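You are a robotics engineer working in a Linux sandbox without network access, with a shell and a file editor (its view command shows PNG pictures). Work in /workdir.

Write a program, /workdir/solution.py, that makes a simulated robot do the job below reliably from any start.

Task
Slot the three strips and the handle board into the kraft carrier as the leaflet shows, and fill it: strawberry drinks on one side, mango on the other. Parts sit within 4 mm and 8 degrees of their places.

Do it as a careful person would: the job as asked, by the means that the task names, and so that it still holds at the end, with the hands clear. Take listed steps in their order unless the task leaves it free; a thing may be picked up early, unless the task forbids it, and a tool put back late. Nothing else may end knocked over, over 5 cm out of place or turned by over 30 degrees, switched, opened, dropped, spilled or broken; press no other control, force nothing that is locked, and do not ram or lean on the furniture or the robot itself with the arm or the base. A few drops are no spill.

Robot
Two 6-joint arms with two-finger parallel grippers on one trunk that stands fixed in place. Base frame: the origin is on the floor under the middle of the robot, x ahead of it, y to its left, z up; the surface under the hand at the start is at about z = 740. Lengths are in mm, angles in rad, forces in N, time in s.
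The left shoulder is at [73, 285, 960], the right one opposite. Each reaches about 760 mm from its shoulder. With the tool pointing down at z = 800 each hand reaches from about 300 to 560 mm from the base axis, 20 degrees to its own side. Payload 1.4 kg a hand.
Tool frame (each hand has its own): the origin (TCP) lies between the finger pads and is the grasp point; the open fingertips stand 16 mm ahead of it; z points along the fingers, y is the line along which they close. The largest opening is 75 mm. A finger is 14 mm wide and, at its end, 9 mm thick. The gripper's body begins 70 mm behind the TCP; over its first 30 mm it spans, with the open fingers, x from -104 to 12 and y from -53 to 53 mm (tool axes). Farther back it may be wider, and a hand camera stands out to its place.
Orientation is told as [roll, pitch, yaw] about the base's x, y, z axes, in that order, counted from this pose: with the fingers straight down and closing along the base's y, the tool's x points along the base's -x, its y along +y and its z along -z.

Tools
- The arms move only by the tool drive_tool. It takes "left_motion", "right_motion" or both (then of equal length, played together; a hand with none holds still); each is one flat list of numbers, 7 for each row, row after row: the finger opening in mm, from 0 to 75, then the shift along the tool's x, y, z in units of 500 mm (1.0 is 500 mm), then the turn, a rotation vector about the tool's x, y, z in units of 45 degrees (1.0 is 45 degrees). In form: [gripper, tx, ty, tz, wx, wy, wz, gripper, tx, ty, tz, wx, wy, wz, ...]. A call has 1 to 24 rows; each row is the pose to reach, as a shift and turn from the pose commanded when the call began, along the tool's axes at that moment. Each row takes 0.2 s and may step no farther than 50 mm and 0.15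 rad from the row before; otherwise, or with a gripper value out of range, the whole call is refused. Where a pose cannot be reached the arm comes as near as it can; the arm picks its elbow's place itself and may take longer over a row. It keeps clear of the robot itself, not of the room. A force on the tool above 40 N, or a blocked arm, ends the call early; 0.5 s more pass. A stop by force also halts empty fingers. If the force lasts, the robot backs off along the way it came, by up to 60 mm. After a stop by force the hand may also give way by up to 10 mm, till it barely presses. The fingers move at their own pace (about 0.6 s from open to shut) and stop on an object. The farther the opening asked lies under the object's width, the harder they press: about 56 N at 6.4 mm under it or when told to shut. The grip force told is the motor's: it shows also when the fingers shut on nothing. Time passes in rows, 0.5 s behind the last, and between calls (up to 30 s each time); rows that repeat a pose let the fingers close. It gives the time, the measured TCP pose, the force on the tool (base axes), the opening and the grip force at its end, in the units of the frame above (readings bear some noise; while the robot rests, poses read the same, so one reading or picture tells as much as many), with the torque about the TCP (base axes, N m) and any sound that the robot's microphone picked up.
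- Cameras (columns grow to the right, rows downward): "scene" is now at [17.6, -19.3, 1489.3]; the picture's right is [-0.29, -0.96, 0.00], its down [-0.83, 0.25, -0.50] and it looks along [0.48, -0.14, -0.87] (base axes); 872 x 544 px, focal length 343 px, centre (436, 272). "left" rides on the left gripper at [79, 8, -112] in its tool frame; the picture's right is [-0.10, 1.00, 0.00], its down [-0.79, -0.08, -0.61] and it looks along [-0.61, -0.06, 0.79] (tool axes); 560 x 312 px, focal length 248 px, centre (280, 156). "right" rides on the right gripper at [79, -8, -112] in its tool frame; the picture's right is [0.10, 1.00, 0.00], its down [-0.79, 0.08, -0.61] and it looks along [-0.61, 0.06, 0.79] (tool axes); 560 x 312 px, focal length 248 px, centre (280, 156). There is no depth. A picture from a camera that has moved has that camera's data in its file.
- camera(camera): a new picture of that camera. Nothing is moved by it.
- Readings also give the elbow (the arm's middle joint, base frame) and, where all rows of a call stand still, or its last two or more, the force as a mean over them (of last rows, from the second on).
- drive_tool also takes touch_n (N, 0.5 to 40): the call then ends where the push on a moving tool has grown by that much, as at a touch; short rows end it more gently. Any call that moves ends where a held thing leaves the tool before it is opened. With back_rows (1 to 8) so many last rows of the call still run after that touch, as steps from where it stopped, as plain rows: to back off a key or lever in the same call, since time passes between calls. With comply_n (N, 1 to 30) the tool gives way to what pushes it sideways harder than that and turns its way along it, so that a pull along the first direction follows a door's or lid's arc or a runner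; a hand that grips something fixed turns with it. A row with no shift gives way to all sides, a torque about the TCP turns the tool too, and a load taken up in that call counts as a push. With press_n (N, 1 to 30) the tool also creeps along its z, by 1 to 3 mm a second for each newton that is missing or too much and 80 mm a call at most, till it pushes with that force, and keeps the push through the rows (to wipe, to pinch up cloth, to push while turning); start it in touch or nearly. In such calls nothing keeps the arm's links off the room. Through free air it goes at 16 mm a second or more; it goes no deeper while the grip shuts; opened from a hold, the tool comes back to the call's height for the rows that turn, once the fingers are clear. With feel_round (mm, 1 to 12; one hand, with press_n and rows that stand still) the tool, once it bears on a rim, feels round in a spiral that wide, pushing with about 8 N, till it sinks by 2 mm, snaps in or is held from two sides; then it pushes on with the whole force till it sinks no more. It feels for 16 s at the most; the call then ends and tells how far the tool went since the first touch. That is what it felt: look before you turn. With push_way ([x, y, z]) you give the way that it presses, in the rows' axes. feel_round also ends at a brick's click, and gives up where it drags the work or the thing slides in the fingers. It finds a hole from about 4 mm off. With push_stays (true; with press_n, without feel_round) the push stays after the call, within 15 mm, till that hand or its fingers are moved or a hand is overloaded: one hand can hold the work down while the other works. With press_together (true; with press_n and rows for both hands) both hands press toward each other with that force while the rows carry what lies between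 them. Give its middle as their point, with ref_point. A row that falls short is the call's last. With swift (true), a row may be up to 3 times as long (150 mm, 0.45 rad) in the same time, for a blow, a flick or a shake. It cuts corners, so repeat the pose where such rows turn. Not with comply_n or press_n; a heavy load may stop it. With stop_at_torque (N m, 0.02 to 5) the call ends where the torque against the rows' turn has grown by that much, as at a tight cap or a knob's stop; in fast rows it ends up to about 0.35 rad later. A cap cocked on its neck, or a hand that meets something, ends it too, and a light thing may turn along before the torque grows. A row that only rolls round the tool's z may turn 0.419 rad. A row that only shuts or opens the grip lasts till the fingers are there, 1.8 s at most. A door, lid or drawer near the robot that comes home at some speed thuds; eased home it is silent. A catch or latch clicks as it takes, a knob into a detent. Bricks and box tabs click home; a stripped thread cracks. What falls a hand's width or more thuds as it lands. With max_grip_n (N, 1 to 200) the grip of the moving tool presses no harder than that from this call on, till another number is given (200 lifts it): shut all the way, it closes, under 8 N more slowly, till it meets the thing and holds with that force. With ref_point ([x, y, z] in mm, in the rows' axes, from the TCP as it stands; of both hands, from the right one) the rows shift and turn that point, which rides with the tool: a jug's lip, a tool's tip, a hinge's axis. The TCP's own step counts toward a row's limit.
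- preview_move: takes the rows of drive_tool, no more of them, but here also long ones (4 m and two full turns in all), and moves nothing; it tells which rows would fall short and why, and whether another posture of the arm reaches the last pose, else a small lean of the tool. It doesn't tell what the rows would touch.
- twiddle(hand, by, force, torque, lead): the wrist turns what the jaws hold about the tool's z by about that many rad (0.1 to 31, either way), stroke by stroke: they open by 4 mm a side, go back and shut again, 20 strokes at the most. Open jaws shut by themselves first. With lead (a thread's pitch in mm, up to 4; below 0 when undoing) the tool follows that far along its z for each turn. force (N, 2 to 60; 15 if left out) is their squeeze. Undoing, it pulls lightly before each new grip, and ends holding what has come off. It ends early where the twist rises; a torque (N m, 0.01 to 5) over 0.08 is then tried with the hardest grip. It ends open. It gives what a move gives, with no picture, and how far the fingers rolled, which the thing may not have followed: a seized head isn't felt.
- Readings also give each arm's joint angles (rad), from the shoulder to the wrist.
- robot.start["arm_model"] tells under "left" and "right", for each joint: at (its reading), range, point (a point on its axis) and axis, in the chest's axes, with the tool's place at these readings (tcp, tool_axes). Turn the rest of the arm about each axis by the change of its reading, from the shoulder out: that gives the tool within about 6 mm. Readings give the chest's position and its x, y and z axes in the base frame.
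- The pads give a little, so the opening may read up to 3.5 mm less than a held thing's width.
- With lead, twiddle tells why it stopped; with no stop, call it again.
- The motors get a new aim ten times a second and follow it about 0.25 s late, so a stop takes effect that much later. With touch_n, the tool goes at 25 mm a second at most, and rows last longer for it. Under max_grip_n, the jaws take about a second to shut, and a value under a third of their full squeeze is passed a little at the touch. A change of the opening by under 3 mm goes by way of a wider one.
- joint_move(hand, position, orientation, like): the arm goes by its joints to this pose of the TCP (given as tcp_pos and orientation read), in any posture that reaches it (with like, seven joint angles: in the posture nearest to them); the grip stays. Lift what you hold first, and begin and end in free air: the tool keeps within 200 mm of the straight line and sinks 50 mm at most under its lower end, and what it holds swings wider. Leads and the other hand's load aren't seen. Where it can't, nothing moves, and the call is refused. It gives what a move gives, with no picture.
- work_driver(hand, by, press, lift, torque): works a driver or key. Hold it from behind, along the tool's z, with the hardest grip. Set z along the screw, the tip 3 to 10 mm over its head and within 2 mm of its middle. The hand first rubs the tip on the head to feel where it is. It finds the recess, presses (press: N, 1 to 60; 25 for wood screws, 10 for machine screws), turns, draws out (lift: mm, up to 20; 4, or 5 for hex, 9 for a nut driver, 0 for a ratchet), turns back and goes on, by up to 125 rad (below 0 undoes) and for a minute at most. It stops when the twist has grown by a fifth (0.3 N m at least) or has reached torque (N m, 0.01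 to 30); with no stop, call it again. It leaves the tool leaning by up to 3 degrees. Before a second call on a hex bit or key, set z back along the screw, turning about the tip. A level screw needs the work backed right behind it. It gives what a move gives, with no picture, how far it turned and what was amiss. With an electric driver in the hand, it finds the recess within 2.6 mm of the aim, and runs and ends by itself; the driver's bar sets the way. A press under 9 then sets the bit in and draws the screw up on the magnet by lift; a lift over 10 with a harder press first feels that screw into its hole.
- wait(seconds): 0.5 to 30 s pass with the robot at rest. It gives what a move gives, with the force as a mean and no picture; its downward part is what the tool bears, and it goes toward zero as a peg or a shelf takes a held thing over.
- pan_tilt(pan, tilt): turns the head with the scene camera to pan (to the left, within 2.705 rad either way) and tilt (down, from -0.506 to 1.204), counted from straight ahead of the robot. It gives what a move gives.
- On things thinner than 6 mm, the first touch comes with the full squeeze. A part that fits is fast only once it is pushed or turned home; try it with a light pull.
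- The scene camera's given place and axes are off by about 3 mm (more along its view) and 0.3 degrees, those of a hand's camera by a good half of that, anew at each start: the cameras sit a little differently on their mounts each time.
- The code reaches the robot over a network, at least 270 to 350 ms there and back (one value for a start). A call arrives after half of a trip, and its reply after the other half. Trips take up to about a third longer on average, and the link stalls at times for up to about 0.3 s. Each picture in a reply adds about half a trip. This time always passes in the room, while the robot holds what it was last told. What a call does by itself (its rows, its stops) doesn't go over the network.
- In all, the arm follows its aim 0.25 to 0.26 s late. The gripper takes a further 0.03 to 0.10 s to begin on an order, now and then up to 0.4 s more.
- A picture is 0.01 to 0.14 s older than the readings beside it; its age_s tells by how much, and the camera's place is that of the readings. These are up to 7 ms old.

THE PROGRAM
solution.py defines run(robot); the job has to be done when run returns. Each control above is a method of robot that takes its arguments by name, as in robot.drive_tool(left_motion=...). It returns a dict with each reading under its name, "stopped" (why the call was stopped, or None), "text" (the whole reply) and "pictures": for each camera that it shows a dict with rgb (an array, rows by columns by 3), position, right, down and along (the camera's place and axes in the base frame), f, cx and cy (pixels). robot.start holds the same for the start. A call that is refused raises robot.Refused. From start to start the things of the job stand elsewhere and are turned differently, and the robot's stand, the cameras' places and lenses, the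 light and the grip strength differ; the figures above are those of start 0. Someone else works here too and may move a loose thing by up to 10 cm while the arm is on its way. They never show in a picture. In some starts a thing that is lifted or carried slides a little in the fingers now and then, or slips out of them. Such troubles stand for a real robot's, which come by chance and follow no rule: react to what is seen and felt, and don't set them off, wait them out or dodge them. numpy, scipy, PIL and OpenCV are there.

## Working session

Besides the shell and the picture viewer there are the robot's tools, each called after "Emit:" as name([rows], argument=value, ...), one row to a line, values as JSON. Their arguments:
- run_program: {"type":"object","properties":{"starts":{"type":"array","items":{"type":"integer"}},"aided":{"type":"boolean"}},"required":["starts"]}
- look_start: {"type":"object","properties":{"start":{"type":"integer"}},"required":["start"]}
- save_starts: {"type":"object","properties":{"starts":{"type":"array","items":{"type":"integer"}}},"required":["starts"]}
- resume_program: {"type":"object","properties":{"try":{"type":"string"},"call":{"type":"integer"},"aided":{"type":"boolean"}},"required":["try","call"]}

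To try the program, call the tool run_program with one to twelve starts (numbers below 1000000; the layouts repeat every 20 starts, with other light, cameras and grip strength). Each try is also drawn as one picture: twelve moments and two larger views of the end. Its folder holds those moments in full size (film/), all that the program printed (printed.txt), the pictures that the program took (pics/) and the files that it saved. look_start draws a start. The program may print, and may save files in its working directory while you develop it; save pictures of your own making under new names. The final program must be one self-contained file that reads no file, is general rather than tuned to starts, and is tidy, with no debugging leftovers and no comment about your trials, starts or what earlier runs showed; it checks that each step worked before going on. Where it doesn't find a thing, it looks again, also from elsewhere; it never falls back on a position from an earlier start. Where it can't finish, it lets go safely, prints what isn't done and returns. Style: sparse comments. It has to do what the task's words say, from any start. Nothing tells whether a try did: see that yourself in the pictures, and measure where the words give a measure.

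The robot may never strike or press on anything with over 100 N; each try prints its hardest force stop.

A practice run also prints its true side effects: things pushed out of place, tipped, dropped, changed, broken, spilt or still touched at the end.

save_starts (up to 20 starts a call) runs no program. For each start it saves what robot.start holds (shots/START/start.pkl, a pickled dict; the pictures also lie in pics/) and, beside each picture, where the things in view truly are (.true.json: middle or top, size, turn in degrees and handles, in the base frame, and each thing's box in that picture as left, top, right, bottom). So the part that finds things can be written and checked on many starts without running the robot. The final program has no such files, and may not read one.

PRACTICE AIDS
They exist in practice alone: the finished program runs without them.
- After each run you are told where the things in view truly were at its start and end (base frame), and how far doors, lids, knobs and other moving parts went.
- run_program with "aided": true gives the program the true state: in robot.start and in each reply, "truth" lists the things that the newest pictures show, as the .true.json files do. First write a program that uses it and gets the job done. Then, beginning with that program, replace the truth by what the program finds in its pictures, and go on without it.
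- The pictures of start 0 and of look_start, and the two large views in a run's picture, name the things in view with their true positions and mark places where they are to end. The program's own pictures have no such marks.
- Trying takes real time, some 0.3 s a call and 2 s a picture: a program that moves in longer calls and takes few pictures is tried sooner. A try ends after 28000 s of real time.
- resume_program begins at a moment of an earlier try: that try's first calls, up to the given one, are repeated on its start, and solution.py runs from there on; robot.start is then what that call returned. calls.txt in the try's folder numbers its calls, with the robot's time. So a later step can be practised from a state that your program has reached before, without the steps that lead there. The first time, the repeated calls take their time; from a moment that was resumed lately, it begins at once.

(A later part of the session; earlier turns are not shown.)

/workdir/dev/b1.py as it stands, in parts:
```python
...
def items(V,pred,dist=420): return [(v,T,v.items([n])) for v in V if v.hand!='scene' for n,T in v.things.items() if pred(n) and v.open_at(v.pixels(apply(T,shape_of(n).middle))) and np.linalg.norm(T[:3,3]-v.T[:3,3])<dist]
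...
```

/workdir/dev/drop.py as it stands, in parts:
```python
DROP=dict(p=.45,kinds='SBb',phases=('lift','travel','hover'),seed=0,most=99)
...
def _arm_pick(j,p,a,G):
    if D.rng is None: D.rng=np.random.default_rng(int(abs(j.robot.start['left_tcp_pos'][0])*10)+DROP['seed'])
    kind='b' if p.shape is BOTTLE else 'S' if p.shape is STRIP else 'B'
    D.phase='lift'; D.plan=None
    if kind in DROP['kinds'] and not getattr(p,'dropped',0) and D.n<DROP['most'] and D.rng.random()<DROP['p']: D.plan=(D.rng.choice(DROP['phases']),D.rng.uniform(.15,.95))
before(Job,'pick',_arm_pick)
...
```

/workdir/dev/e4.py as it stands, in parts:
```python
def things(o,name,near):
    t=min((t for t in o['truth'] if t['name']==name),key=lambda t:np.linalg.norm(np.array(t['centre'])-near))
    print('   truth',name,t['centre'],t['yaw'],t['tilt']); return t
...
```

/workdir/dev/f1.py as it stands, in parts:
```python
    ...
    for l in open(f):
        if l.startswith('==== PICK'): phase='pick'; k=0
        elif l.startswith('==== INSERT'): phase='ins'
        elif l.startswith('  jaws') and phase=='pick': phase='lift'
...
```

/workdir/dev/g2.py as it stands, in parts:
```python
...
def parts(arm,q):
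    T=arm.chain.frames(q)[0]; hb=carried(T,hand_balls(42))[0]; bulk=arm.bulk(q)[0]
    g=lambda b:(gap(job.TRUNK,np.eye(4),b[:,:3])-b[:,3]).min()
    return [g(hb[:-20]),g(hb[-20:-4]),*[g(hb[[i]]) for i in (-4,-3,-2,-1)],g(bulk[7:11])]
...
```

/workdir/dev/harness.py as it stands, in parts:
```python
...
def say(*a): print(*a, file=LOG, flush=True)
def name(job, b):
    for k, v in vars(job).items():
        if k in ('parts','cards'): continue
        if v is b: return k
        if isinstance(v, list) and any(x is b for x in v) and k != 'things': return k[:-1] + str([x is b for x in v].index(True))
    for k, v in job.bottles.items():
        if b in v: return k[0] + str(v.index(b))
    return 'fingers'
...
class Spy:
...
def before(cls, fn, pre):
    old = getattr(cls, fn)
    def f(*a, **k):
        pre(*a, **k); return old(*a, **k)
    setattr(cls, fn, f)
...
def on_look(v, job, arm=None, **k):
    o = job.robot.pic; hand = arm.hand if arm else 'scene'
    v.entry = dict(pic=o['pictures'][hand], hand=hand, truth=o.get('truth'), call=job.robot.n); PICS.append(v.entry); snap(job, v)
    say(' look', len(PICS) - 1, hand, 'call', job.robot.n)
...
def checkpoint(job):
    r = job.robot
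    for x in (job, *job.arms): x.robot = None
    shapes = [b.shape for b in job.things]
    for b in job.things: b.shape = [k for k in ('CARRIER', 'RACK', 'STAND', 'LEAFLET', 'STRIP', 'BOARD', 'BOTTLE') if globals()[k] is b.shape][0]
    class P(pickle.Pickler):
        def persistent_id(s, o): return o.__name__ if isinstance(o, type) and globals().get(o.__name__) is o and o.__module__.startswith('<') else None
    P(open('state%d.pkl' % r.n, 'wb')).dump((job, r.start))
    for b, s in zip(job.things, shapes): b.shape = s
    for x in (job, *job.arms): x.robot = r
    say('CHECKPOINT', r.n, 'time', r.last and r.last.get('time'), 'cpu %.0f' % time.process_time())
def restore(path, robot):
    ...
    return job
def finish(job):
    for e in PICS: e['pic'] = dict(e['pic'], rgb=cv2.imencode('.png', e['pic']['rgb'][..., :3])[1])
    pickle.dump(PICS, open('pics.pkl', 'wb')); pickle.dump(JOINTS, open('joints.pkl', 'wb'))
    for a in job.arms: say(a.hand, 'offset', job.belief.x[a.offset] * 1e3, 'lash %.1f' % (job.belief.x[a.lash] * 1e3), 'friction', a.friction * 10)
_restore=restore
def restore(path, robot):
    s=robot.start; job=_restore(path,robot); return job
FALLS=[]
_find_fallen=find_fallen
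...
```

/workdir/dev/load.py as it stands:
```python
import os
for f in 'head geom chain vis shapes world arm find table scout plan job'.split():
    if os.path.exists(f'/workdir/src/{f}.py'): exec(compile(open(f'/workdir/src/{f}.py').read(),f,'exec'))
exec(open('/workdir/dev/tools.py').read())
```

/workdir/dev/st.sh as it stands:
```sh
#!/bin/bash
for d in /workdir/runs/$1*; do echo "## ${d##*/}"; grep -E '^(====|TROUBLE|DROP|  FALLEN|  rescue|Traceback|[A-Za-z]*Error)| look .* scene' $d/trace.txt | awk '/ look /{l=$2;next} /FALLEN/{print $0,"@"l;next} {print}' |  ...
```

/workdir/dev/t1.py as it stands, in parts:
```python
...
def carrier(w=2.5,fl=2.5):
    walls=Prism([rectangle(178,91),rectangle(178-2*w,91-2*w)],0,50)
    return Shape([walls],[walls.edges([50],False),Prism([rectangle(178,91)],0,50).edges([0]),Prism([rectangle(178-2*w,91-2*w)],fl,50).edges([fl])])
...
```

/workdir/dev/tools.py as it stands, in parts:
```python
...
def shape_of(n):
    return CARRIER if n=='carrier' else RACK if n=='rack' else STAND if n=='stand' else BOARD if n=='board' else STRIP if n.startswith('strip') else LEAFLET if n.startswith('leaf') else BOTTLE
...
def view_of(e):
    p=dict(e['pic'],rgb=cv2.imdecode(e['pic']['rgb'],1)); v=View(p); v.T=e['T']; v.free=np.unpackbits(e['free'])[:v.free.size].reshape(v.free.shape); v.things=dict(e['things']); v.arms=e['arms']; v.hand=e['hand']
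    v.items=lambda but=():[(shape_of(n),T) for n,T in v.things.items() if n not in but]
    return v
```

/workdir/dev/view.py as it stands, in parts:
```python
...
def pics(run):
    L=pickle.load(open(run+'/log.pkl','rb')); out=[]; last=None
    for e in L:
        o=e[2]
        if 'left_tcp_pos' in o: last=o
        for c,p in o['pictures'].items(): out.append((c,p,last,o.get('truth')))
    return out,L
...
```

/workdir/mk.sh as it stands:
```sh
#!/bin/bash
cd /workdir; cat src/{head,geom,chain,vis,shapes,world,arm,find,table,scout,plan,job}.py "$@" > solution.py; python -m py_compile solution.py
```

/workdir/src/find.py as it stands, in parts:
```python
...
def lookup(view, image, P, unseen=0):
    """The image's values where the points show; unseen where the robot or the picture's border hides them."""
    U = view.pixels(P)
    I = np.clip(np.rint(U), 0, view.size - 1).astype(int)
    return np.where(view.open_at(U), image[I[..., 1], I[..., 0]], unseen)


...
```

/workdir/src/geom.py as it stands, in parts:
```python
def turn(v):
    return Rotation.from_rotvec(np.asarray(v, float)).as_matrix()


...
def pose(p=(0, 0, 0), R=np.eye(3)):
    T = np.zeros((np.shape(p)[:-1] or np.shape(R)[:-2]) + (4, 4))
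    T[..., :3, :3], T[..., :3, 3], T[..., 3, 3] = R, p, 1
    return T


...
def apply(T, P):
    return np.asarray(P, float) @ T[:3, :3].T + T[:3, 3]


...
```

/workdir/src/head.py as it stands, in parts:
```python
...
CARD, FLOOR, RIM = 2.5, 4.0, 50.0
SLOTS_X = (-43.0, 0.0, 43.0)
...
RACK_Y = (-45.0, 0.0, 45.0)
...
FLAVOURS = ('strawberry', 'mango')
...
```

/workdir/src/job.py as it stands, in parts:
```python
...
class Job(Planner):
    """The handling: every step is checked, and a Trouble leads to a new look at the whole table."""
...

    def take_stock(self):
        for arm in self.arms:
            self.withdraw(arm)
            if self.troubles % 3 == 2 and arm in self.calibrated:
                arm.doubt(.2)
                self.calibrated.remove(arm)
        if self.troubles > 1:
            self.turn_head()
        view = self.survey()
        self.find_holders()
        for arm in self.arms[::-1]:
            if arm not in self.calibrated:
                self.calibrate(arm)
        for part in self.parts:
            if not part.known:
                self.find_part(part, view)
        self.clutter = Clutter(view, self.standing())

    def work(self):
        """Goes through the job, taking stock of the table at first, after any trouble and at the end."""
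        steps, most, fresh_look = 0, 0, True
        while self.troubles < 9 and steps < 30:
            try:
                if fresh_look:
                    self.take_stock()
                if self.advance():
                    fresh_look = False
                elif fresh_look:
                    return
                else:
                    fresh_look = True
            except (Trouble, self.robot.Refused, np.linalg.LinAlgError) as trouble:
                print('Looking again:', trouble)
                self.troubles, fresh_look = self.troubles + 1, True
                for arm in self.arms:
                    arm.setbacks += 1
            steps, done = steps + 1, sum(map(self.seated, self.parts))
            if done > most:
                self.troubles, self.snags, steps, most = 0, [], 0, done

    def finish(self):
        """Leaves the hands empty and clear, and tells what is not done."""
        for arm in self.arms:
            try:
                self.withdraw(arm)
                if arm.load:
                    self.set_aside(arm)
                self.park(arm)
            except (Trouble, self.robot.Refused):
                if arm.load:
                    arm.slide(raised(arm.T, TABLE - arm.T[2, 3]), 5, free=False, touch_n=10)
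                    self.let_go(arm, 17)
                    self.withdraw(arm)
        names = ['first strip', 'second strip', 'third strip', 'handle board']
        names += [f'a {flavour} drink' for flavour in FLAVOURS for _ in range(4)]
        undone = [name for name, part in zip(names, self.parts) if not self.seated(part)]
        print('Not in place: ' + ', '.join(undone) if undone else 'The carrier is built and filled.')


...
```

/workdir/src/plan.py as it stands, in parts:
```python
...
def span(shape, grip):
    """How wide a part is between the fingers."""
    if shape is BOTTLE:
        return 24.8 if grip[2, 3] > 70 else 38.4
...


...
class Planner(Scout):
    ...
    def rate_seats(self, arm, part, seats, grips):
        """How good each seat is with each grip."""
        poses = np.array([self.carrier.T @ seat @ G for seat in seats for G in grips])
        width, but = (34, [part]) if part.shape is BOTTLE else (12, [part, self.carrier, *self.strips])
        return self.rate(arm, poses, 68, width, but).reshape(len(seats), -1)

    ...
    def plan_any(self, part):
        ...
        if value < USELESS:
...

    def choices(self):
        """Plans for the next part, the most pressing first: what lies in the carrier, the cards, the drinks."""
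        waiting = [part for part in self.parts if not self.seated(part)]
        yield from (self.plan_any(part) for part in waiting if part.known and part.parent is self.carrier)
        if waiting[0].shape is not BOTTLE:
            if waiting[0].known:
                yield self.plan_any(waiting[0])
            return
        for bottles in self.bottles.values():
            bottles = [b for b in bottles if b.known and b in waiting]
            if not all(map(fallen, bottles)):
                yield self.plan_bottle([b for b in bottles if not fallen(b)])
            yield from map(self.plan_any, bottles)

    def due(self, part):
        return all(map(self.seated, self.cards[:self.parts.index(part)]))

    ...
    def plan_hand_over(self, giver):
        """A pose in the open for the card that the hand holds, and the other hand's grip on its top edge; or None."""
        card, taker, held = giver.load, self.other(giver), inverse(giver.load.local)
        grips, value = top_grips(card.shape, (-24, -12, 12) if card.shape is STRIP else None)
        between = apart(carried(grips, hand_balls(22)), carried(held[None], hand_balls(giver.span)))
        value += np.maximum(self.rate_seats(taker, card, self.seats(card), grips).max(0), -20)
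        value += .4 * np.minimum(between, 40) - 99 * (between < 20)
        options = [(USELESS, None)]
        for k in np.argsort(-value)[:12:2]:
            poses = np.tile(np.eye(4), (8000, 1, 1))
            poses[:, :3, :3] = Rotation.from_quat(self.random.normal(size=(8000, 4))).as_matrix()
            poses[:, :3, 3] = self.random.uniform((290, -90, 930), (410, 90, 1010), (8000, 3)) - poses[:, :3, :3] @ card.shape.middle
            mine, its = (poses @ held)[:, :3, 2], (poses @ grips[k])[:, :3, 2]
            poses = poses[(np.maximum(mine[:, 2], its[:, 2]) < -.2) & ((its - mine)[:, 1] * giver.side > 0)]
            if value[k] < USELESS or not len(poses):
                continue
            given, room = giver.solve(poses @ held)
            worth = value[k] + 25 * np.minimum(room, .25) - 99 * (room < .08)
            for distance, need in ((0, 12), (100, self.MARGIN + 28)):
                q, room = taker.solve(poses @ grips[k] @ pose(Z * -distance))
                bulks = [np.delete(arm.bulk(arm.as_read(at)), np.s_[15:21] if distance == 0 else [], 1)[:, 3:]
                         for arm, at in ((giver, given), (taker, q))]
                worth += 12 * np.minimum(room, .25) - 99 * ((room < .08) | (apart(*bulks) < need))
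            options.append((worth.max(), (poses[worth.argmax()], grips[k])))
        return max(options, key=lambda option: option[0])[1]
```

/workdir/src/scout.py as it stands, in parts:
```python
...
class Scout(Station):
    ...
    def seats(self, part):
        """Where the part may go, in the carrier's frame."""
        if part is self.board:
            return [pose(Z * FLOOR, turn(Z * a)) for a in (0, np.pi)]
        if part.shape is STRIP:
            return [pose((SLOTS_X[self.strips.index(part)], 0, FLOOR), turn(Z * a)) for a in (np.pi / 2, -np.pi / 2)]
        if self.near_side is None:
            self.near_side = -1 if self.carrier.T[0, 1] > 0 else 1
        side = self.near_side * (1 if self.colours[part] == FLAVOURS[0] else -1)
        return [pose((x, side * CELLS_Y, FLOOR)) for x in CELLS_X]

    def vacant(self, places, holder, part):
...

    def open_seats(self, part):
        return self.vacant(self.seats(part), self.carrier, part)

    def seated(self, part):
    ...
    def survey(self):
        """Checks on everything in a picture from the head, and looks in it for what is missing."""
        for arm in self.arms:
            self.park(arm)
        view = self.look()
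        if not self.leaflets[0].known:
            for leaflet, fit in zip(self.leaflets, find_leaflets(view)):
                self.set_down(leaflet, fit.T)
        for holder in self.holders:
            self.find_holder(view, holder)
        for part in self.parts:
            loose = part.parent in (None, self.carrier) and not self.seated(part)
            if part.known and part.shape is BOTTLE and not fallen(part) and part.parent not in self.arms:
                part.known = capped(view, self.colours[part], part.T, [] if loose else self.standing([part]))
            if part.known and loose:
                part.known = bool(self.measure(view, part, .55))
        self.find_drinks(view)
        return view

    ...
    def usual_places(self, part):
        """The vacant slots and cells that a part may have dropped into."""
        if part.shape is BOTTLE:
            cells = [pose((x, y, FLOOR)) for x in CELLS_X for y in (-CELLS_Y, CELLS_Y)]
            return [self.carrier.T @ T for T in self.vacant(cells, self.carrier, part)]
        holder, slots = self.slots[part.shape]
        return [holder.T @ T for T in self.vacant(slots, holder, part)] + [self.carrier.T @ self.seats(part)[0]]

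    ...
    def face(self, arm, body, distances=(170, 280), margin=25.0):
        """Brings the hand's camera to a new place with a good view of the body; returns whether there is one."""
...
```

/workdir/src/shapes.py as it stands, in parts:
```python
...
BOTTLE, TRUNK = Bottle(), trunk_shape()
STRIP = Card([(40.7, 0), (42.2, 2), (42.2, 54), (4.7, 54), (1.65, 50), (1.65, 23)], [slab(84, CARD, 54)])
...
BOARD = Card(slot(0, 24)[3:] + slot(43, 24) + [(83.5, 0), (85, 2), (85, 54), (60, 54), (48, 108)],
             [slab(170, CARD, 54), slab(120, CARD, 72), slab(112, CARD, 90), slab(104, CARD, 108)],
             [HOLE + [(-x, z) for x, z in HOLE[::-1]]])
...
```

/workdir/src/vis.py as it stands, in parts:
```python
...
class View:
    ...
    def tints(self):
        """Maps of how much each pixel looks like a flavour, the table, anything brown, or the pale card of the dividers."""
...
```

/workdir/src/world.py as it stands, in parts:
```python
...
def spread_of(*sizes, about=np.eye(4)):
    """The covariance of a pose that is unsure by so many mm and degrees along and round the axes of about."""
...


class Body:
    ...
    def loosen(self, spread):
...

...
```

View /workdir/tmp/a.png

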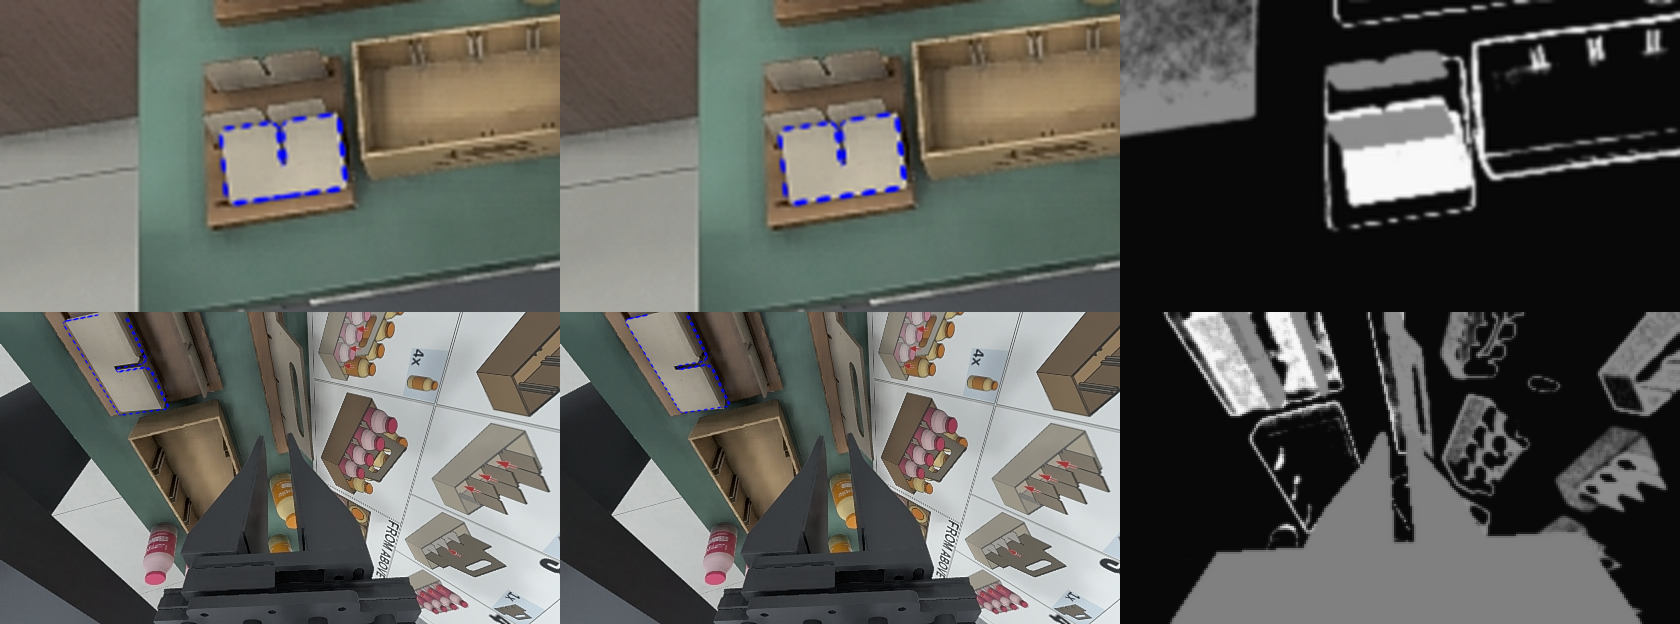

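```bash
cd /workdir; python - <<'E'
def sub(p,*pairs):
    s=open(p).read()
    for a,b in pairs:
        assert s.count(a)==1,(p,a,s.count(a)); s=s.replace(a,b)
    open(p,'w').write(s)
sub('src/scout.py',
("return [pose((SLOTS_X[self.strips.index(part)], 0, FLOOR), turn(Z * a)) for a in (np.pi / 2, -np.pi / 2)]","return [pose((x, 0, FLOOR), turn(Z * a)) for x in SLOTS_X for a in (np.pi / 2, -np.pi / 2)]"),
("        return self.vacant(self.seats(part), self.carrier, part)\n","        return self.vacant(self.seats(part), self.carrier, part)[:4 if part.shape is BOTTLE else 2]\n"),
("        return [holder.T @ T for T in self.vacant(slots, holder, part)] + [self.carrier.T @ self.seats(part)[0]]","        return [body.T @ T for body, places in ((holder, slots), (self.carrier, self.seats(part)[::2]))\n                for T in self.vacant(places, body, part)]"),
("        for part in self.parts:\n            loose =","        for part in self.parts:\n            if part.parent in (self.rack, self.stand) and self.calibrated:\n                part.loosen(spread_of(1, .2, .1, 3, .1, .2))\n            loose ="),
)
sub('src/plan.py',
("""        if waiting[0].shape is not BOTTLE:
            if waiting[0].known:
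                yield self.plan_any(waiting[0])
            return
""","""        if waiting[0].shape is not BOTTLE:
            yield from map(self.plan_any, sorted((part for part in waiting if part.known and self.due(part)), key=fallen))
            return
"""),
("        return all(map(self.seated, self.cards[:self.parts.index(part)]))","        return all(map(self.seated, {STRIP: [], BOARD: self.strips, BOTTLE: self.cards}[part.shape]))"),
("        poses = np.array([self.carrier.T @ seat @ G for seat in seats for G in grips])\n","        if not seats:\n            return np.full((1, len(grips)), -99.0)\n        poses = np.array([self.carrier.T @ seat @ G for seat in seats for G in grips])\n"),
("self.rate_seats(taker, card, self.seats(card), grips)","self.rate_seats(taker, card, self.open_seats(card), grips)"),
)
sub('src/job.py',("        names = ['first strip', 'second strip', 'third strip', 'handle board']\n        names += [f'a {flavour} drink' for flavour in FLAVOURS for _ in range(4)]","        names = ['a strip'] * 3 + ['the handle board'] + [f'a {flavour} drink' for flavour in FLAVOURS for _ in range(4)]"))
E
grep -n "checkpoint" dev/*.py | head; cat dev/e8.py 2>/dev/null | head -30; cat runs/028*/calls.txt | sed -n 18,30p | cut -c1-150
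```

```text
dev/e6.py:1:before(Job,'move_card',lambda j,c,*a: (checkpoint(j),say('==== MOVE',name(j,c))))
dev/e6.py:7:        job.build(); checkpoint(job)
dev/e7.py:1:before(Job,'next_move',lambda j: checkpoint(j))
dev/harness.py:73:def checkpoint(job):
def run(robot):
    job=Job(Spy(robot)); job.survey(); arm=job.arms[0]; out=[]
    for T in (hand_pose((243,-200,930),np.radians(-72),np.radians(42)),hand_pose((292,14,930),np.radians(-90),np.radians(10))):
        job.travel(arm,T); a0=arm.aim.copy()
        for j in (1,2,3):
            rec=[]
            for d in list(range(4,41,4))+list(range(36,-41,-4))+list(range(-36,1,4)):
                a=a0+np.eye(6)[j]*d*1e-3; arm.send(a[None]); o=arm.robot.last
                rec.append((d,arm.read-a0,np.array(o['left_joint angles'])[arm.chain.used]-a0))
            out.append((j,rec))
    pickle.dump(out,open('steps.pkl','wb'))
    job.travel(arm,hand_pose((300,0,950),-.2,.7)); 
    def pv(Ts):
        back=inverse(arm.chain.forward(arm.aim)); rows=[[30,*unstep(back@T)/np.repeat([500,np.pi/4],3)] for T in Ts]
        return robot.preview_move(left_motion=np.ravel(rows).tolist())['text']
    for x in (240,270,300,315,330):
        say(x,pv([hand_pose((x,0,z),0,.7) for z in range(950,790,-7)])[:330])
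    for y in (0,100,200):
        say('y',y,pv([hand_pose((x,y,960),0,.7) for x in range(330,100,-10)])[:330])
    for z in (810,850,):
        say('z',z,pv([hand_pose((300,0,930),0,.0)]+[hand_pose((x,0,z),0,.0) for x in range(300,160,-7)])[:330])
18 59.1 s drive_tool
19 60.1 s drive_tool
20 61.1 s drive_tool
21 62.3 s drive_tool
22 64.8 s drive_tool
23 65.8 s drive_tool
24 67.2 s drive_tool
25 69.4 s drive_tool
26 70.4 s drive_tool
27 75.9 s drive_tool
28 76.2 s camera
29 89.8 s drive_tool
30 90.1 s camera
```

Emit:
save_starts(starts=[27])

```text
shots/27: start.pkl, pics/000_scene.true.json, pics/000_right.true.json, pics/000_left.true.json
```

```bash
cd /workdir; cat > tmp/s1.py <<'E'
import re,glob,numpy as np
v=[]
for f in glob.glob('/workdir/runs/02[2-8]*/trace.txt'):
    L=open(f).read().split('\n')
    for i,l in enumerate(L):
        if l.startswith('  jaws') and ' 0 -> ' in l and float(l.split('->')[1])<2.5:
            looks=[k for k in range(i) if L[k].startswith(' look')][-2:]
            nm=next((x.split()[0] for x in L[i:i+8] if x.startswith('     strip') or x.startswith('     board')),None)
            if nm: v.append([next((x.split()[2] for x in L[k:i] if x.split()[:1]==[nm]),'-') for k in looks])
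print(v)
E
python tmp/s1.py; ls shots/27
```

```text
[['0.84/49', '0.61/61'], ['0.61/49', '0.56/62'], ['0.66/48', '0.74/64'], ['0.74/54', '0.79/90'], ['0.63/51', '0.66/62'], ['0.46/51', '0.61/63'], ['0.65/49', '0.58/63'], ['0.61/49', '0.59/64'], ['0.45/76', '0.60/94'], ['0.87/48', '0.60/64'], ['0.66/51', '0.63/61'], ['0.71/46', '0.77/63'], ['0.75/54', '0.80/92'], ['0.48/49', '0.57/62'], ['0.62/49', '0.61/63'], ['0.47/49', '0.43/63'], ['0.73/80', '0.81/95'], ['0.63/55', '0.55/62'], ['0.70/52', '0.63/61'], ['0.61/48', '0.64/63'], ['0.77/61', '0.81/90'], ['0.57/51', '0.62/62'], ['0.62/51', '0.48/62'], ['0.51/49', '0.54/62'], ['0.66/65', '0.73/83'], ['0.64/51', '0.65/62'], ['0.59/49', '0.57/63'], ['0.73/50', '0.66/63'], ['0.65/51', '0.56/64'], ['0.45/77', '0.61/96'], ['0.51/46', '0.58/63'], ['0.64/49', '0.61/63'], ['0.59/51', '0.53/63'], ['0.52/77', '0.54/96']]
pics
start.pkl
```

```bash
cd /workdir; cat dev/p4.py | head -30; cat > tmp/s2.py <<'E'
exec(open('/workdir/dev/load.py').read())
for d in sorted(glob.glob('/workdir/runs/02[2-8]*')):
    if not os.path.exists(d+'/pics.pkl'): continue
    P=pics(d); out=[]
    for e in [e for e in P if e['hand']=='scene'][:3]:
        v=view_of(e); o=[]
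        for n,T in v.things.items():
            sh=shape_of(n)
            if sh in (STRIP,BOARD): o.append(lookup(v,v.tints['card'],apply(T,sh.face[sh.face[:,2]>20])).mean())
        T=v.things['rack']; o+=[-1]+[lookup(v,v.tints['card'],apply(T@pose((0,y,4)),STRIP.face[STRIP.face[:,2]>20])).mean() for y in RACK_Y]
        out.append(np.round(o,1))
    print(d[-11:],*out)
E
python tmp/s2.py
```

```text
exec(open('dev/p1.py').read().split("if __name__")[0])
for s in map(int,sys.argv[1:]) if sys.argv[1:] else range(20):
    j=layout(s); out=[]; t0=time.time()
    for _ in j.parts:
        plan=next(filter(None,j.choices()),None)
        if not plan: out.append('NONE'); break
        p,a,G=plan
        p.put(inverse(G),ON_TABLE,a); a.load=p; seat=j.plan_seat(a)
        if seat is None: out.append(a.hand[0]+'RELAY'); seat=j.cell if p.shape is BOTTLE else j.seats(p)[0]
        else:
            T=j.aim(p,seat,0); out.append('%s%.0f/%.0f'%(a.hand[0],-np.degrees(np.arcsin(T[2,0])),j.clearance(a,a.solve(T)[0],34 if p.shape is BOTTLE else 12,[p] if p.shape is BOTTLE else [p,j.carrier,*j.strips])[0,0]))
        a.load=None; p.put(seat,ON_TABLE,j.carrier)
    print(s,' '.join(out),'%.0fs'%(time.time()-t0))
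022_start10 [ 1.   1.   0.9  1.  -1.   1.   1.   0.9] [ 0.3  0.2  0.2  0.3 -1.   0.   0.   0.2]
023_start21 [ 1.   1.   0.9  1.  -1.   1.   1.   0.9] [ 0.8  0.9  0.7  0.7 -1.   0.   0.   0.2] [ 0.3  0.3  0.4  0.2 -1.   0.   0.   0.2]
023_start22 [ 1.   1.   0.9  1.  -1.   1.   1.   0.9] [ 0.4  0.4  0.4  0.1 -1.   0.   0.   0.1] [ 0.4  0.3  0.5  0.1 -1.   0.   0.   0. ]
023_start23 [ 1.   1.   0.9  1.  -1.   1.   1.   0.9] [ 0.5  0.5  0.5  0.3 -1.   0.   0.   0.1]
023_start24 [ 1.  1.  1.  1. -1.  1.  1.  1.] [ 0.2  0.2  0.2  0.4 -1.   0.   0.   0. ]
023_start25 [ 1.   1.   0.9  1.  -1.   1.   1.   0.9] [ 0.5  0.6  0.4  0.5 -1.   0.   0.   0.2] [ 0.6  0.7  0.4  0.5 -1.   0.   0.   0.2]
023_start26 [ 1.   0.9  0.9  1.  -1.   1.   0.9  0.9] [ 0.5  0.4  0.4  0.4 -1.   0.   0.   0.2] [ 0.4  0.3  0.4  0.2 -1.   0.   0.   0.2]
024_start25 [ 1.   1.   0.9  1.  -1.   1.   1.   0.9] [ 0.9  0.9  0.9  1.  -1.   0.   0.   0.2] [ 0.9  0.8  0.8  1.  -1.   0.   0.   0.2]
025_start27 [ 1.   1.   0.9  1.  -1.   1.   1.   0.9] [ 1.   0.9  1.  -1.   0.   1.   0.9] [ 1.   0.9  1.  -1.   0.   1.   0.9]
027_start27 [ 1.   1.   0.9  1.  -1.   1.   1.   0.9] [ 1.   0.9  1.  -1.   0.   1.   0.9] [ 1.   0.9  1.  -1.   0.   1.   0.9]
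028_start27 [ 1.   1.   0.9  1.  -1.   1.   1.   0.9] [ 1.   0.9  1.  -1.   0.9  1.   0.9] [ 1.   1.   0.9  1.  -1.   0.9  1.   0.9]
```

```bash
cd /workdir; cat > dev/sub.py <<'E'
def sub(p,*pairs):
    p='/workdir/'+(p if '/' in p else 'src/%s.py'%p); s=open(p).read()
    for a,b in pairs:
        assert s.count(a)==1,(p,a,s.count(a)); s=s.replace(a,b)
    open(p,'w').write(s)
E
python - <<'E'
exec(open('dev/sub.py').read())
sub('scout',("""            if part.parent in (self.rack, self.stand) and self.calibrated:
                part.loosen(spread_of(1, .2, .1, 3, .1, .2))
""","""            if part.known and part.parent in (self.rack, self.stand) and part.parent.known:
                upper = apply(part.T, part.shape.face[part.shape.face[:, 2] > 20])
                part.known = lookup(view, view.tints['card'], upper, 1).mean() > .45
                part.loosen(spread_of(1, .2, .1, 3, .1, .2) * bool(self.calibrated))
"""))
s=open('dev/harness.py').read()
a=s.index('def checkpoint'); b=s.index('def finish')
s=s[:a]+'''SHAPES=('CARRIER', 'RACK', 'STAND', 'LEAFLET', 'STRIP', 'BOARD', 'BOTTLE', 'TRUNK')
def checkpoint(job):
    r = job.robot
    class P(pickle.Pickler):
        def persistent_id(s, o):
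            if o is r: return 'robot'
            if isinstance(o, Shape): return next((k for k in SHAPES if globals()[k] is o), None)
            return o.__name__ if isinstance(o, type) and globals().get(o.__name__) is o and o.__module__.startswith('<') else None
    with open('state%d.pkl' % r.n, 'wb') as f: P(f).dump((job, r.start, r.n))
    say('CHECKPOINT', r.n, 'cpu %.0f' % time.process_time())
def restore(path, robot):
    class U(pickle.Unpickler):
        def persistent_load(s, k): return robot if k == 'robot' else globals()[k]
    job, robot.start, robot.n = U(open(path, 'rb')).load()
    return job
'''+s[b:]
s=s.replace('''_restore=restore
def restore(path, robot):
    s=robot.start; job=_restore(path,robot); return job
''','')
open('dev/harness.py','w').write(s)
E
cat > dev/e9.py <<'E'
class Enough(Exception): pass
def _enough(j):
    checkpoint(j)
    if sum(map(j.seated,j.parts))>=globals().get('STOP',99) or j.troubles>=globals().get('MOST',5): raise Enough
before(Job,'advance',_enough); before(Job,'take_stock',_enough)
before(Job,'pick',lambda j,p,a,G: say('==== PICK',name(j,p),a.hand,'span',span(p.shape,G),'at',G[:3,3],'z',(p.T@G)[:3,2],'y',(p.T@G)[:3,1]))
before(Job,'insert',lambda j,a,p,s: say('==== INSERT',name(j,p),a.hand))
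_print=print
def print(*a,**k):
    if a and a[0]=='Looking again:': say('TROUBLE',*a[1:])
    _print(*a,**k)
def run(robot):
    spy_=Spy(robot); R=globals().get('RESUME')
    if R and R.endswith('start.pkl'):
        s=pickle.load(open(R,'rb')); s.update(robot.wait(seconds=.5)); s['pictures']={k:robot.camera(camera=k)['pictures'][k] for k in ('scene','left','right')}; spy_.start=s
        job=Job(spy_); globals().get('HOOK',id)(job)
    elif R:
        job=restore(R,spy_); globals().get('HOOK',id)(job)
        if globals().get('GO'):
            t=job.take_stock; job.take_stock=lambda: job.__dict__.pop('take_stock')
    else: job=Job(spy_)
    try:
        job.work()
    except Enough: pass
    except Exception as e:
        say(traceback.format_exc()); print('CRASH',repr(e)[:100])
    else:
        job.finish()
    print('seated',sum(map(job.seated,job.parts)),'cpu %.0f'%time.process_time()); finish(job)
E
cat > dev/cfg.py <<'E'
DROP.update(p=0); STOP=3; MOST=3
RESUME='/workdir/shots/27/start.pkl'
def HOOK(j): j.strips[0].known=False
E
cat > dev/mk <<'E'
#!/bin/bash
cd /workdir; ./mk.sh dev/harness.py dev/drop.py dev/cfg.py dev/e9.py; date
E
chmod +x dev/mk; dev/mk
```

```text
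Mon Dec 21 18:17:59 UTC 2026
```

Emit:
resume_program(try="028_start27", call=27, aided=true)

```text
start 27: the program ran to its end; ended at 300 s after 100 calls; force stops 0; side effects: none; picture: runs/030_start27/film.png
truly, at the start (base frame, mm): kraft drinks carrier middle [320.0, -19.0, 765.0], turned -91.0 degrees; cross strip middle [270.0, 135.0, 771.0], turned -90.0 degrees; cross strip middle [315.0, 135.0, 771.0], turned -90.0 degrees; cross strip middle [360.0, 135.0, 771.0], turned -90.0 degrees; handle board middle [437.0, 80.0, 798.0], turned -90.0 degrees; strawberry drink middle [223.0, -109.0, 782.0], turned -74.0 degrees; strawberry drink middle [316.0, -300.0, 782.0], turned -25.0 degrees; strawberry drink middle [245.0, -193.0, 782.0], turned 112.0 degrees; strawberry drink middle [384.0, -352.0, 782.0], turned -175.0 degrees; mango drink middle [417.0, -78.0, 782.0], turned -116.0 degrees; mango drink middle [469.0, -308.0, 782.0], turned -31.0 degrees; mango drink middle [325.0, -214.0, 782.0], turned -76.0 degrees; mango drink middle [387.0, -215.0, 782.0], turned -177.0 degrees; double-sided tape roll middle [295.0, -425.0, 752.0], turned -90.0 degrees; narrow hub middle [415.0, -450.0, 793.0], turned -90.0 degrees; leaflet middle [565.0, -37.0, 873.0], turned -93.0 degrees
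truly, at the end (base frame, mm): kraft drinks carrier middle [318.0, -21.0, 765.0], turned -91.0 degrees; cross strip middle [318.0, 23.0, 771.0], turned -1.0 degrees; cross strip middle [317.0, -21.0, 771.0], turned -1.0 degrees; cross strip middle [317.0, -64.0, 771.0], turned 0.0 degrees; handle board middle [437.0, 80.0, 798.0], turned -90.0 degrees; strawberry drink middle [223.0, -109.0, 782.0], turned -74.0 degrees; strawberry drink middle [316.0, -300.0, 782.0], turned -25.0 degrees; strawberry drink middle [245.0, -193.0, 782.0], turned 112.0 degrees; strawberry drink middle [384.0, -352.0, 782.0], turned -175.0 degrees; mango drink middle [417.0, -78.0, 782.0], turned -116.0 degrees; mango drink middle [469.0, -308.0, 782.0], turned -31.0 degrees; mango drink middle [325.0, -214.0, 782.0], turned -76.0 degrees; mango drink middle [387.0, -215.0, 782.0], turned -177.0 degrees; leaflet middle [565.0, -37.0, 873.0], turned -93.0 degrees; double-sided tape roll middle [295.0, -425.0, 752.0], turned -90.0 degrees; narrow hub middle [415.0, -450.0, 793.0], turned -90.0 degrees
seated 3 cpu 63
```

```bash
cd /workdir; dev/st.sh 030; grep -n -A12 "PICK strip0" runs/030*/trace.txt | cut -c1-170 | head -20; grep -E "^(====|  jaws|  slide| travel|   off)" runs/030*/trace.txt | sed -n '/PICK strip0/,$p' | cut -c1-150 | head -50
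```

```text
## 030_start27
 FALLEN STRIP card 1 [271.1 134.6 765. ] axis [ 0.2 -0. 1. ] 0.73/23 truth off 6 cpu 4 @0
 FALLEN STRIP card 2 [265.4 135.4 773.6] axis [ 0.8 0.1 -0.6] 0.54/72 truth off 5 cpu 6 @0
 FALLEN STRIP card 3 [260.1 137.8 783.1] axis [-0. -0. 1.] 0.74/69 truth off 16 cpu 8 @0
PICK strip0 l; INSERT strip0 l; PICK strip1 l; INSERT strip1 l; PICK strip2 l; INSERT strip2 l; 
60:==== PICK strip0 left span 2.5 at [10.  0. 51.] z [ 0.1 -0.2 -1. ] y [1.  0.  0.1]
61- travel left [254.  127.5 863.9] yaw -89 tilt 10 miss 2.2
62- look 5 left call 17
63-     locate ok 0.68/509 [-0.99 -0.82 -0.33 | 0.3 -0.2 -0.3]
64-     strip0 ok 0.51/68 0.79/61 0.78/63 [-1.78 5.56 0.01 | -0.2 -0.0 -0.6]
65-     strip1 ok 0.79/51 0.79/51 [1.91 -0.04 0.29 | 0.1 -0.2 -0.0]
66-     strip2 ok 0.79/50 [0.14 0.11 0.39 | 0.2 0.0 0.0]
67-     rack ok 0.73/129 [-0.15 0.19 -0.15 | 0.2 0.2 0.0]
68-     board ok 0.80/126 [-0.40 -0.61 1.19 | 0.1 -0.3 -0.5]
69-     stand ok 0.81/178 [0.08 0.15 0.31 | 0.2 -0.1 -0.1]
70-  slide left [261.7 131.  825.3] err [-0.8  0.4  2. ] 0.4° F [-0.6, 0.0, 0.5] w 22.0
71- look 6 left call 19
72-     strip0 none 0.47/81 0.49/78 
==== PICK strip0 left span 2.5 at [10.  0. 51.] z [ 0.1 -0.2 -1. ] y [1.  0.  0.1]
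 travel left [254.  127.5 863.9] yaw -89 tilt 10 miss 2.2
  slide left [261.7 131.  825.3] err [-0.8  0.4  2. ] 0.4° F [-0.6, 0.0, 0.5] w 22.0
  slide left [262.4 131.2 809.4] err [ 0.2 -0.6 -0.1] 0.3° F [0.2, -0.8, 0.6] w 22.0
  jaws left 0 -> 1.3
  slide left [261.2 131.  883.6] err [ 0.2 -0.5 -1.4] 0.5° F [-0.7, 0.2, -1.5] w 1.3
==== INSERT strip0 left
 travel left [325.2  25.6 903.5] yaw 0 tilt 8 miss 0.9
  slide left [324.4  25.9 856.7] err [ 0.4 -1.4  1.4] 0.1° F [-0.1, 0.4, 0.4] w 1.3
 travel right [ 249.  -157.3  905.6] yaw 137 tilt 11 miss 1.4
  slide left [323.9  27.9 857.1] err [-0.   2.1 -1.9] 0.4° F [2.2, -1.8, 0.4] w 1.3
  slide left [323.9  27.9 857.1] err [-0.6  0.2  1. ] 0.1° F [-0.3, 0.1, -1.2] w 1.3
   off [-0.85 0.10 51.04 | 0.2 0.2 0.1]
  slide left [323.7  28.2 847.3] err [-0.6  0.1 -0.4] 0.4° F [0.8, -0.6, 0.2] w 1.3
   off [-0.47 0.48 39.55 | 0.3 -0.1 -0.1]
  slide left [323.7  28.2 839.3] err [ 0.2 -0.2  1.1] 0.2° F [0.0, -0.2, 0.2] w 1.3
   off [0.23 -0.08 33.14 | 0.0 -0.1 -0.1]
  slide left [323.7  28.2 819.3] err [ 0.3 -0.3  0.2] 0.2° F [-0.1, 0.1, 0.3] w 1.3
   off [0.51 -0.37 12.22 | -0.1 -0.2 -0.0]
  slide left [323.7  28.2 805.3] err [ 0.3 -0.1  1.2] 0.2° F [1.6, -0.9, 3.0] w 1.3
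   off [0.48 -0.19 -0.79 | -0.1 -0.2 0.1]
   off [0.50 1.34 -0.44 | -0.1 -0.2 -0.0]
  slide left [324.1  28.4 806.7] err [-0.1 -0.1 -0. ] 0.1° F [0.4, 0.0, 3.3] w 1.3
  jaws left 14.0 -> 14.1
  slide left [324.   28.5 866.6] err [-0.2  0.2 -1.2] 0.0° F [-1.7, 1.1, -1.4] w 14.1
==== PICK strip1 left span 2.5 at [10.  0. 51.] z [-0.  -0.2 -1. ] y [ 1.  0. -0.]
 travel left [309.6 129.5 850. ] yaw -89 tilt 10 miss 1.2
  slide left [308.7 129.9 811. ] err [-1.  -0.  -0.3] 0.2° F [-1.7, 1.1, 0.1] w 22.2
  slide left [308.1 130.1 795. ] err [ 0.4  0.  -0.3] 0.3° F [1.1, -0.4, 0.2] w 22.2
  jaws left 0 -> 1.3
  slide left [308.1 130.5 869. ] err [ 0.8  0.9 -0.8] 0.2° F [0.5, -0.8, -1.2] w 1.3
==== INSERT strip1 left
 travel right [ 235. -410.  985.] yaw -23 tilt 6 miss 3.8
 travel left [325.8 -15.6 897.7] yaw 1 tilt 10 miss 0.9
  slide left [325.6 -15.6 849.8] err [0.9 0.  0.9] 0.3° F [0.8, -0.5, 1.2] w 1.3
 travel right [ 326.2 -225.3  923.9] yaw 6 tilt 3 miss 1.2
  slide left [327.4 -14.3 843.6] err [ 0.3  0.2 -1.9] 0.3° F [1.2, -0.9, 0.7] w 1.3
   off [-0.05 0.92 47.46 | 0.3 0.1 -0.0]
  slide left [327.7 -14.1 833.6] err [-0.1 -1.1  1.9] 0.3° F [0.3, -0.2, 0.7] w 1.3
   off [-0.25 -1.28 41.90 | -0.3 0.2 -0.0]
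  slide left [327.6 -14.1 825.6] err [-0.4  0.   1.1] 0.2° F [-0.4, 0.4, 0.1] w 1.3
   off [-0.59 -0.05 33.16 | -0.1 0.2 0.1]
  slide left [327.6 -14.1 805.6] err [0.2 0.5 1. ] 0.2° F [0.0, -0.9, 0.5] w 1.3
   off [0.33 0.61 13.02 | 0.1 -0.2 0.0]
  slide left [327.6 -14.1 791.6] err [-1.1 -0.7  1.6] 0.2° F [0.2, -0.2, 3.0] w 1.3
   off [-1.28 -0.68 -0.37 | -0.1 0.2 -0.1]
   off [-0.17 -0.39 -0.32 | -0.1 0.2 -0.1]
  slide left [326.6 -15.  793.2] err [ 0.1 -0.1  0.4] 0.0° F [1.3, -1.2, 3.0] w 1.3
  jaws left 14.0 -> 14.0
  slide left [326.4 -15.  853.3] err [-0.8  0.2  0.1] 0.2° F [0.1, 0.6, -1.2] w 14.0
```

```bash
cd /workdir; echo "DROP.update(p=1,kinds='SB',phases=('travel',),most=1); STOP=3; MOST=3" > dev/cfg.py; dev/mk
```

```text
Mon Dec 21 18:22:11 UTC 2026
```

Emit:
run_program(starts=[29], aided=true)

```text
start 29: the program ran to its end; ended at 273 s after 123 calls; force stops 0; side effects: none; picture: runs/031_start29/film.png
truly, at the start (base frame, mm): kraft drinks carrier middle [374.0, 8.0, 765.0], turned -90.0 degrees; cross strip middle [320.0, 185.0, 771.0], turned -90.0 degrees; cross strip middle [365.0, 185.0, 771.0], turned -90.0 degrees; cross strip middle [410.0, 185.0, 771.0], turned -90.0 degrees; handle board middle [487.0, 130.0, 798.0], turned -90.0 degrees; strawberry drink middle [283.0, -96.0, 782.0], turned 142.0 degrees; strawberry drink middle [444.0, -205.0, 782.0], turned -109.0 degrees; strawberry drink middle [306.0, -225.0, 782.0], turned -21.0 degrees; strawberry drink middle [458.0, -310.0, 782.0], turned -77.0 degrees; mango drink middle [290.0, 23.0, 782.0], turned -102.0 degrees; mango drink middle [414.0, -139.0, 782.0], turned -56.0 degrees; mango drink middle [377.0, -252.0, 782.0], turned -8.0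 degrees; mango drink middle [597.0, -237.0, 782.0], turned 59.0 degrees; tape dispenser middle [374.0, -540.0, 785.0], turned -90.0 degrees; double-sided tape roll middle [345.0, -375.0, 752.0], turned -90.0 degrees; narrow hub middle [465.0, -400.0, 793.0], turned -90.0 degrees
truly, at the end (base frame, mm): kraft drinks carrier middle [373.0, 9.0, 765.0], turned -90.0 degrees; cross strip middle [373.0, 53.0, 771.0], turned -180.0 degrees; cross strip middle [373.0, 10.0, 771.0], turned 0.0 degrees; cross strip middle [373.0, -34.0, 771.0], turned 0.0 degrees; handle board middle [487.0, 130.0, 798.0], turned -90.0 degrees; strawberry drink middle [283.0, -96.0, 782.0], turned 142.0 degrees; strawberry drink middle [444.0, -205.0, 782.0], turned -109.0 degrees; strawberry drink middle [458.0, -310.0, 782.0], turned -77.0 degrees; mango drink middle [290.0, 23.0, 782.0], turned -102.0 degrees; mango drink middle [414.0, -139.0, 782.0], turned -56.0 degrees; mango drink middle [377.0, -252.0, 782.0], turned -8.0 degrees; mango drink middle [597.0, -237.0, 782.0], turned 59.0 degrees; leaflet middle [618.0, 46.0, 873.0], turned -93.0 degrees; double-sided tape roll middle [345.0, -375.0, 752.0], turned -90.0 degrees; tape dispenser middle [374.0, -540.0, 785.0], turned -90.0 degrees
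inject travel call 22
Looking again: a part slipped out of the fingers
seated 3 cpu 63
```

```bash
cd /workdir; dev/st.sh 031
```

```text
## 031_start29
PICK strip0 l; INSERT strip0 l; DROP (('travel'), 0.7775243648041742) 14 19
TROUBLE a part slipped out of the fingers
 FALLEN STRIP card 1 [362.1 50.9 812.8] axis [-0.4 0.1 0.9] 0.70/28 truth off 19 cpu 4 @6
 FALLEN STRIP card 2 [370.2 54.1 796.7] axis [-0.5 0.1 0.9] 0.64/91 truth off 4 cpu 5 @6
PICK strip0 r; INSERT strip0 r; PICK strip1 l; INSERT strip1 l; PICK strip2 l; INSERT strip2 l; 
```

```bash
cd /workdir; sed -i "s/D.rng.uniform(.15,.95))/D.rng.uniform(*DROP.get('when',(.15,.95))))/" dev/drop.py; echo "DROP.update(p=1,kinds='SB',phases=('travel',),most=1,when=(.2,.5)); STOP=3; MOST=4" > dev/cfg.py; dev/mk
```

```text
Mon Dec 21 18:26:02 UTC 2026
```

Emit:
run_program(starts=[30,31], aided=true)

```text
start 30: the program ran to its end; ended at 350 s after 171 calls; force stops 0; side effects: none; picture: runs/032_start30/film.png
truly, at the start (base frame, mm): kraft drinks carrier middle [314.0, -85.0, 765.0], turned -72.0 degrees; cross strip middle [270.0, 85.0, 771.0], turned -90.0 degrees; cross strip middle [315.0, 85.0, 771.0], turned -90.0 degrees; cross strip middle [360.0, 85.0, 771.0], turned -90.0 degrees; handle board middle [437.0, 30.0, 798.0], turned -90.0 degrees; strawberry drink middle [246.0, -234.0, 782.0], turned 36.0 degrees; strawberry drink middle [342.0, -258.0, 782.0], turned -139.0 degrees; strawberry drink middle [304.0, -354.0, 782.0], turned -122.0 degrees; strawberry drink middle [516.0, -368.0, 782.0], turned 173.0 degrees; mango drink middle [234.0, -348.0, 782.0], turned -122.0 degrees; mango drink middle [430.0, -127.0, 782.0], turned -166.0 degrees; mango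 drink middle [428.0, -203.0, 782.0], turned -135.0 degrees; mango drink middle [415.0, -324.0, 782.0], turned 7.0 degrees; narrow hub middle [415.0, -500.0, 793.0], turned -90.0 degrees; double-sided tape roll middle [295.0, -475.0, 752.0], turned -90.0 degrees; tape dispenser middle [324.0, -640.0, 785.0], turned -90.0 degrees
truly, at the end (base frame, mm): kraft drinks carrier middle [315.0, -79.0, 765.0], turned -73.0 degrees; cross strip middle [328.0, -120.0, 771.0], turned -163.0 degrees; cross strip middle [302.0, -37.0, 771.0], turned 17.0 degrees; cross strip middle [315.0, -79.0, 771.0], turned 17.0 degrees; handle board middle [437.0, 30.0, 798.0], turned -90.0 degrees; strawberry drink middle [246.0, -234.0, 782.0], turned 36.0 degrees; strawberry drink middle [342.0, -258.0, 782.0], turned -139.0 degrees; strawberry drink middle [304.0, -354.0, 782.0], turned -122.0 degrees; strawberry drink middle [516.0, -368.0, 782.0], turned 173.0 degrees; mango drink middle [234.0, -348.0, 782.0], turned -122.0 degrees; mango drink middle [430.0, -127.0, 782.0], turned -166.0 degrees; mango drink middle [428.0, -203.0, 782.0], turned -135.0 degrees; mango drink middle [415.0, -324.0, 782.0], turned 7.0 degrees; leaflet middle [571.0, -100.0, 873.0], turned -90.0 degrees; double-sided tape roll middle [295.0, -475.0, 752.0], turned -90.0 degrees; narrow hub middle [415.0, -500.0, 793.0], turned -90.0 degrees
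truly, parts that move: light switch rocker turns from -7 (shut) to 7 (open) degrees: 7 at the start, 7 to 7 on the way, 7 at the end
inject travel call 21
Looking again: a part slipped out of the fingers
seated 3 cpu 83

start 31: the program ran to its end; ended at 305 s after 142 calls; force stops 0; side effects: none; picture: runs/032_start31/film.png
truly, at the start (base frame, mm): kraft drinks carrier middle [402.0, -19.0, 765.0], turned -89.0 degrees; cross strip middle [370.0, 185.0, 771.0], turned -90.0 degrees; cross strip middle [415.0, 185.0, 771.0], turned -90.0 degrees; cross strip middle [460.0, 185.0, 771.0], turned -90.0 degrees; handle board middle [537.0, 130.0, 798.0], turned -90.0 degrees; strawberry drink middle [495.0, 70.0, 782.0], turned 166.0 degrees; strawberry drink middle [376.0, -197.0, 782.0], turned -56.0 degrees; strawberry drink middle [310.0, -90.0, 782.0], turned 25.0 degrees; strawberry drink middle [442.0, -157.0, 782.0], turned -8.0 degrees; mango drink middle [599.0, -274.0, 782.0], turned 131.0 degrees; mango drink middle [513.0, -123.0, 782.0], turned 28.0 degrees; mango drink middle [450.0, -265.0, 782.0], turned 5.0 degrees; mango drink middle [381.0, -273.0, 782.0], turned 27.0 degrees; double-sided tape roll middle [395.0, -375.0, 752.0], turned -90.0 degrees; narrow hub middle [515.0, -400.0, 793.0], turned -90.0 degrees; tape dispenser middle [424.0, -540.0, 785.0], turned -90.0 degrees
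truly, at the end (base frame, mm): kraft drinks carrier middle [397.0, -19.0, 765.0], turned -89.0 degrees; cross strip middle [398.0, -63.0, 771.0], turned -178.0 degrees; cross strip middle [396.0, 24.0, 771.0], turned 1.0 degrees; cross strip middle [397.0, -19.0, 771.0], turned 1.0 degrees; handle board middle [537.0, 130.0, 798.0], turned -90.0 degrees; strawberry drink middle [495.0, 70.0, 782.0], turned 166.0 degrees; strawberry drink middle [376.0, -197.0, 782.0], turned -56.0 degrees; strawberry drink middle [310.0, -90.0, 782.0], turned 25.0 degrees; strawberry drink middle [442.0, -157.0, 782.0], turned -8.0 degrees; mango drink middle [599.0, -274.0, 782.0], turned 131.0 degrees; mango drink middle [513.0, -123.0, 782.0], turned 28.0 degrees; mango drink middle [450.0, -265.0, 782.0], turned 5.0 degrees; mango drink middle [381.0, -273.0, 782.0], turned 27.0 degrees; leaflet middle [671.0, 0.0, 873.0], turned -90.0 degrees; narrow hub middle [515.0, -400.0, 793.0], turned -90.0 degrees
truly, parts that move: light switch rocker turns from -7 (shut) to 7 (open) degrees: 7 at the start, 7 to 7 on the way, 7 at the end
inject travel call 20
Looking again: a part slipped out of the fingers
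seated 3 cpu 74
```

```bash
cd /workdir; dev/st.sh 032
```

```text
## 032_start30
PICK strip0 l; INSERT strip0 l; DROP (('travel'), 0.3741336182880589) 8 22
TROUBLE a part slipped out of the fingers
 FALLEN STRIP card 1 [240.5 59.4 753.5] axis [0.9 0.5 0.1] 0.94/35 truth off 3 cpu 2 @6
 FALLEN STRIP card 2 [241.4 59.7 752.4] axis [0.8 0.5 0.2] 0.79/84 truth off 3 cpu 4 @6
PICK strip1 l; INSERT strip1 l; PICK strip2 l; INSERT strip2 l;  rescue -2.5 left [-27.6 16. 27. ]
PICK strip0 l; HANDOVER strip0 left [292.5 30.1 935.4]
INSERT strip0 r; 
## 032_start31
PICK strip0 l; INSERT strip0 l; DROP (('travel'), 0.3134086357083367) 6 21
TROUBLE a part slipped out of the fingers
 FALLEN STRIP card 1 [352.2 140.3 763.5] axis [-0.5 -0.3 -0.8] 0.88/35 truth off 9 cpu 2 @6
 FALLEN STRIP card 2 [355.1 142.5 756. ] axis [-0.9 -0.4 -0. ] 0.79/77 truth off 3 cpu 4 @6
PICK strip1 l; INSERT strip1 l; PICK strip2 l; INSERT strip2 l;  rescue -2.3 left [27.5 16.3 27. ]
PICK strip0 l; HANDOVER strip0 left [371.9 54. 954.7]
INSERT strip0 r; 
```

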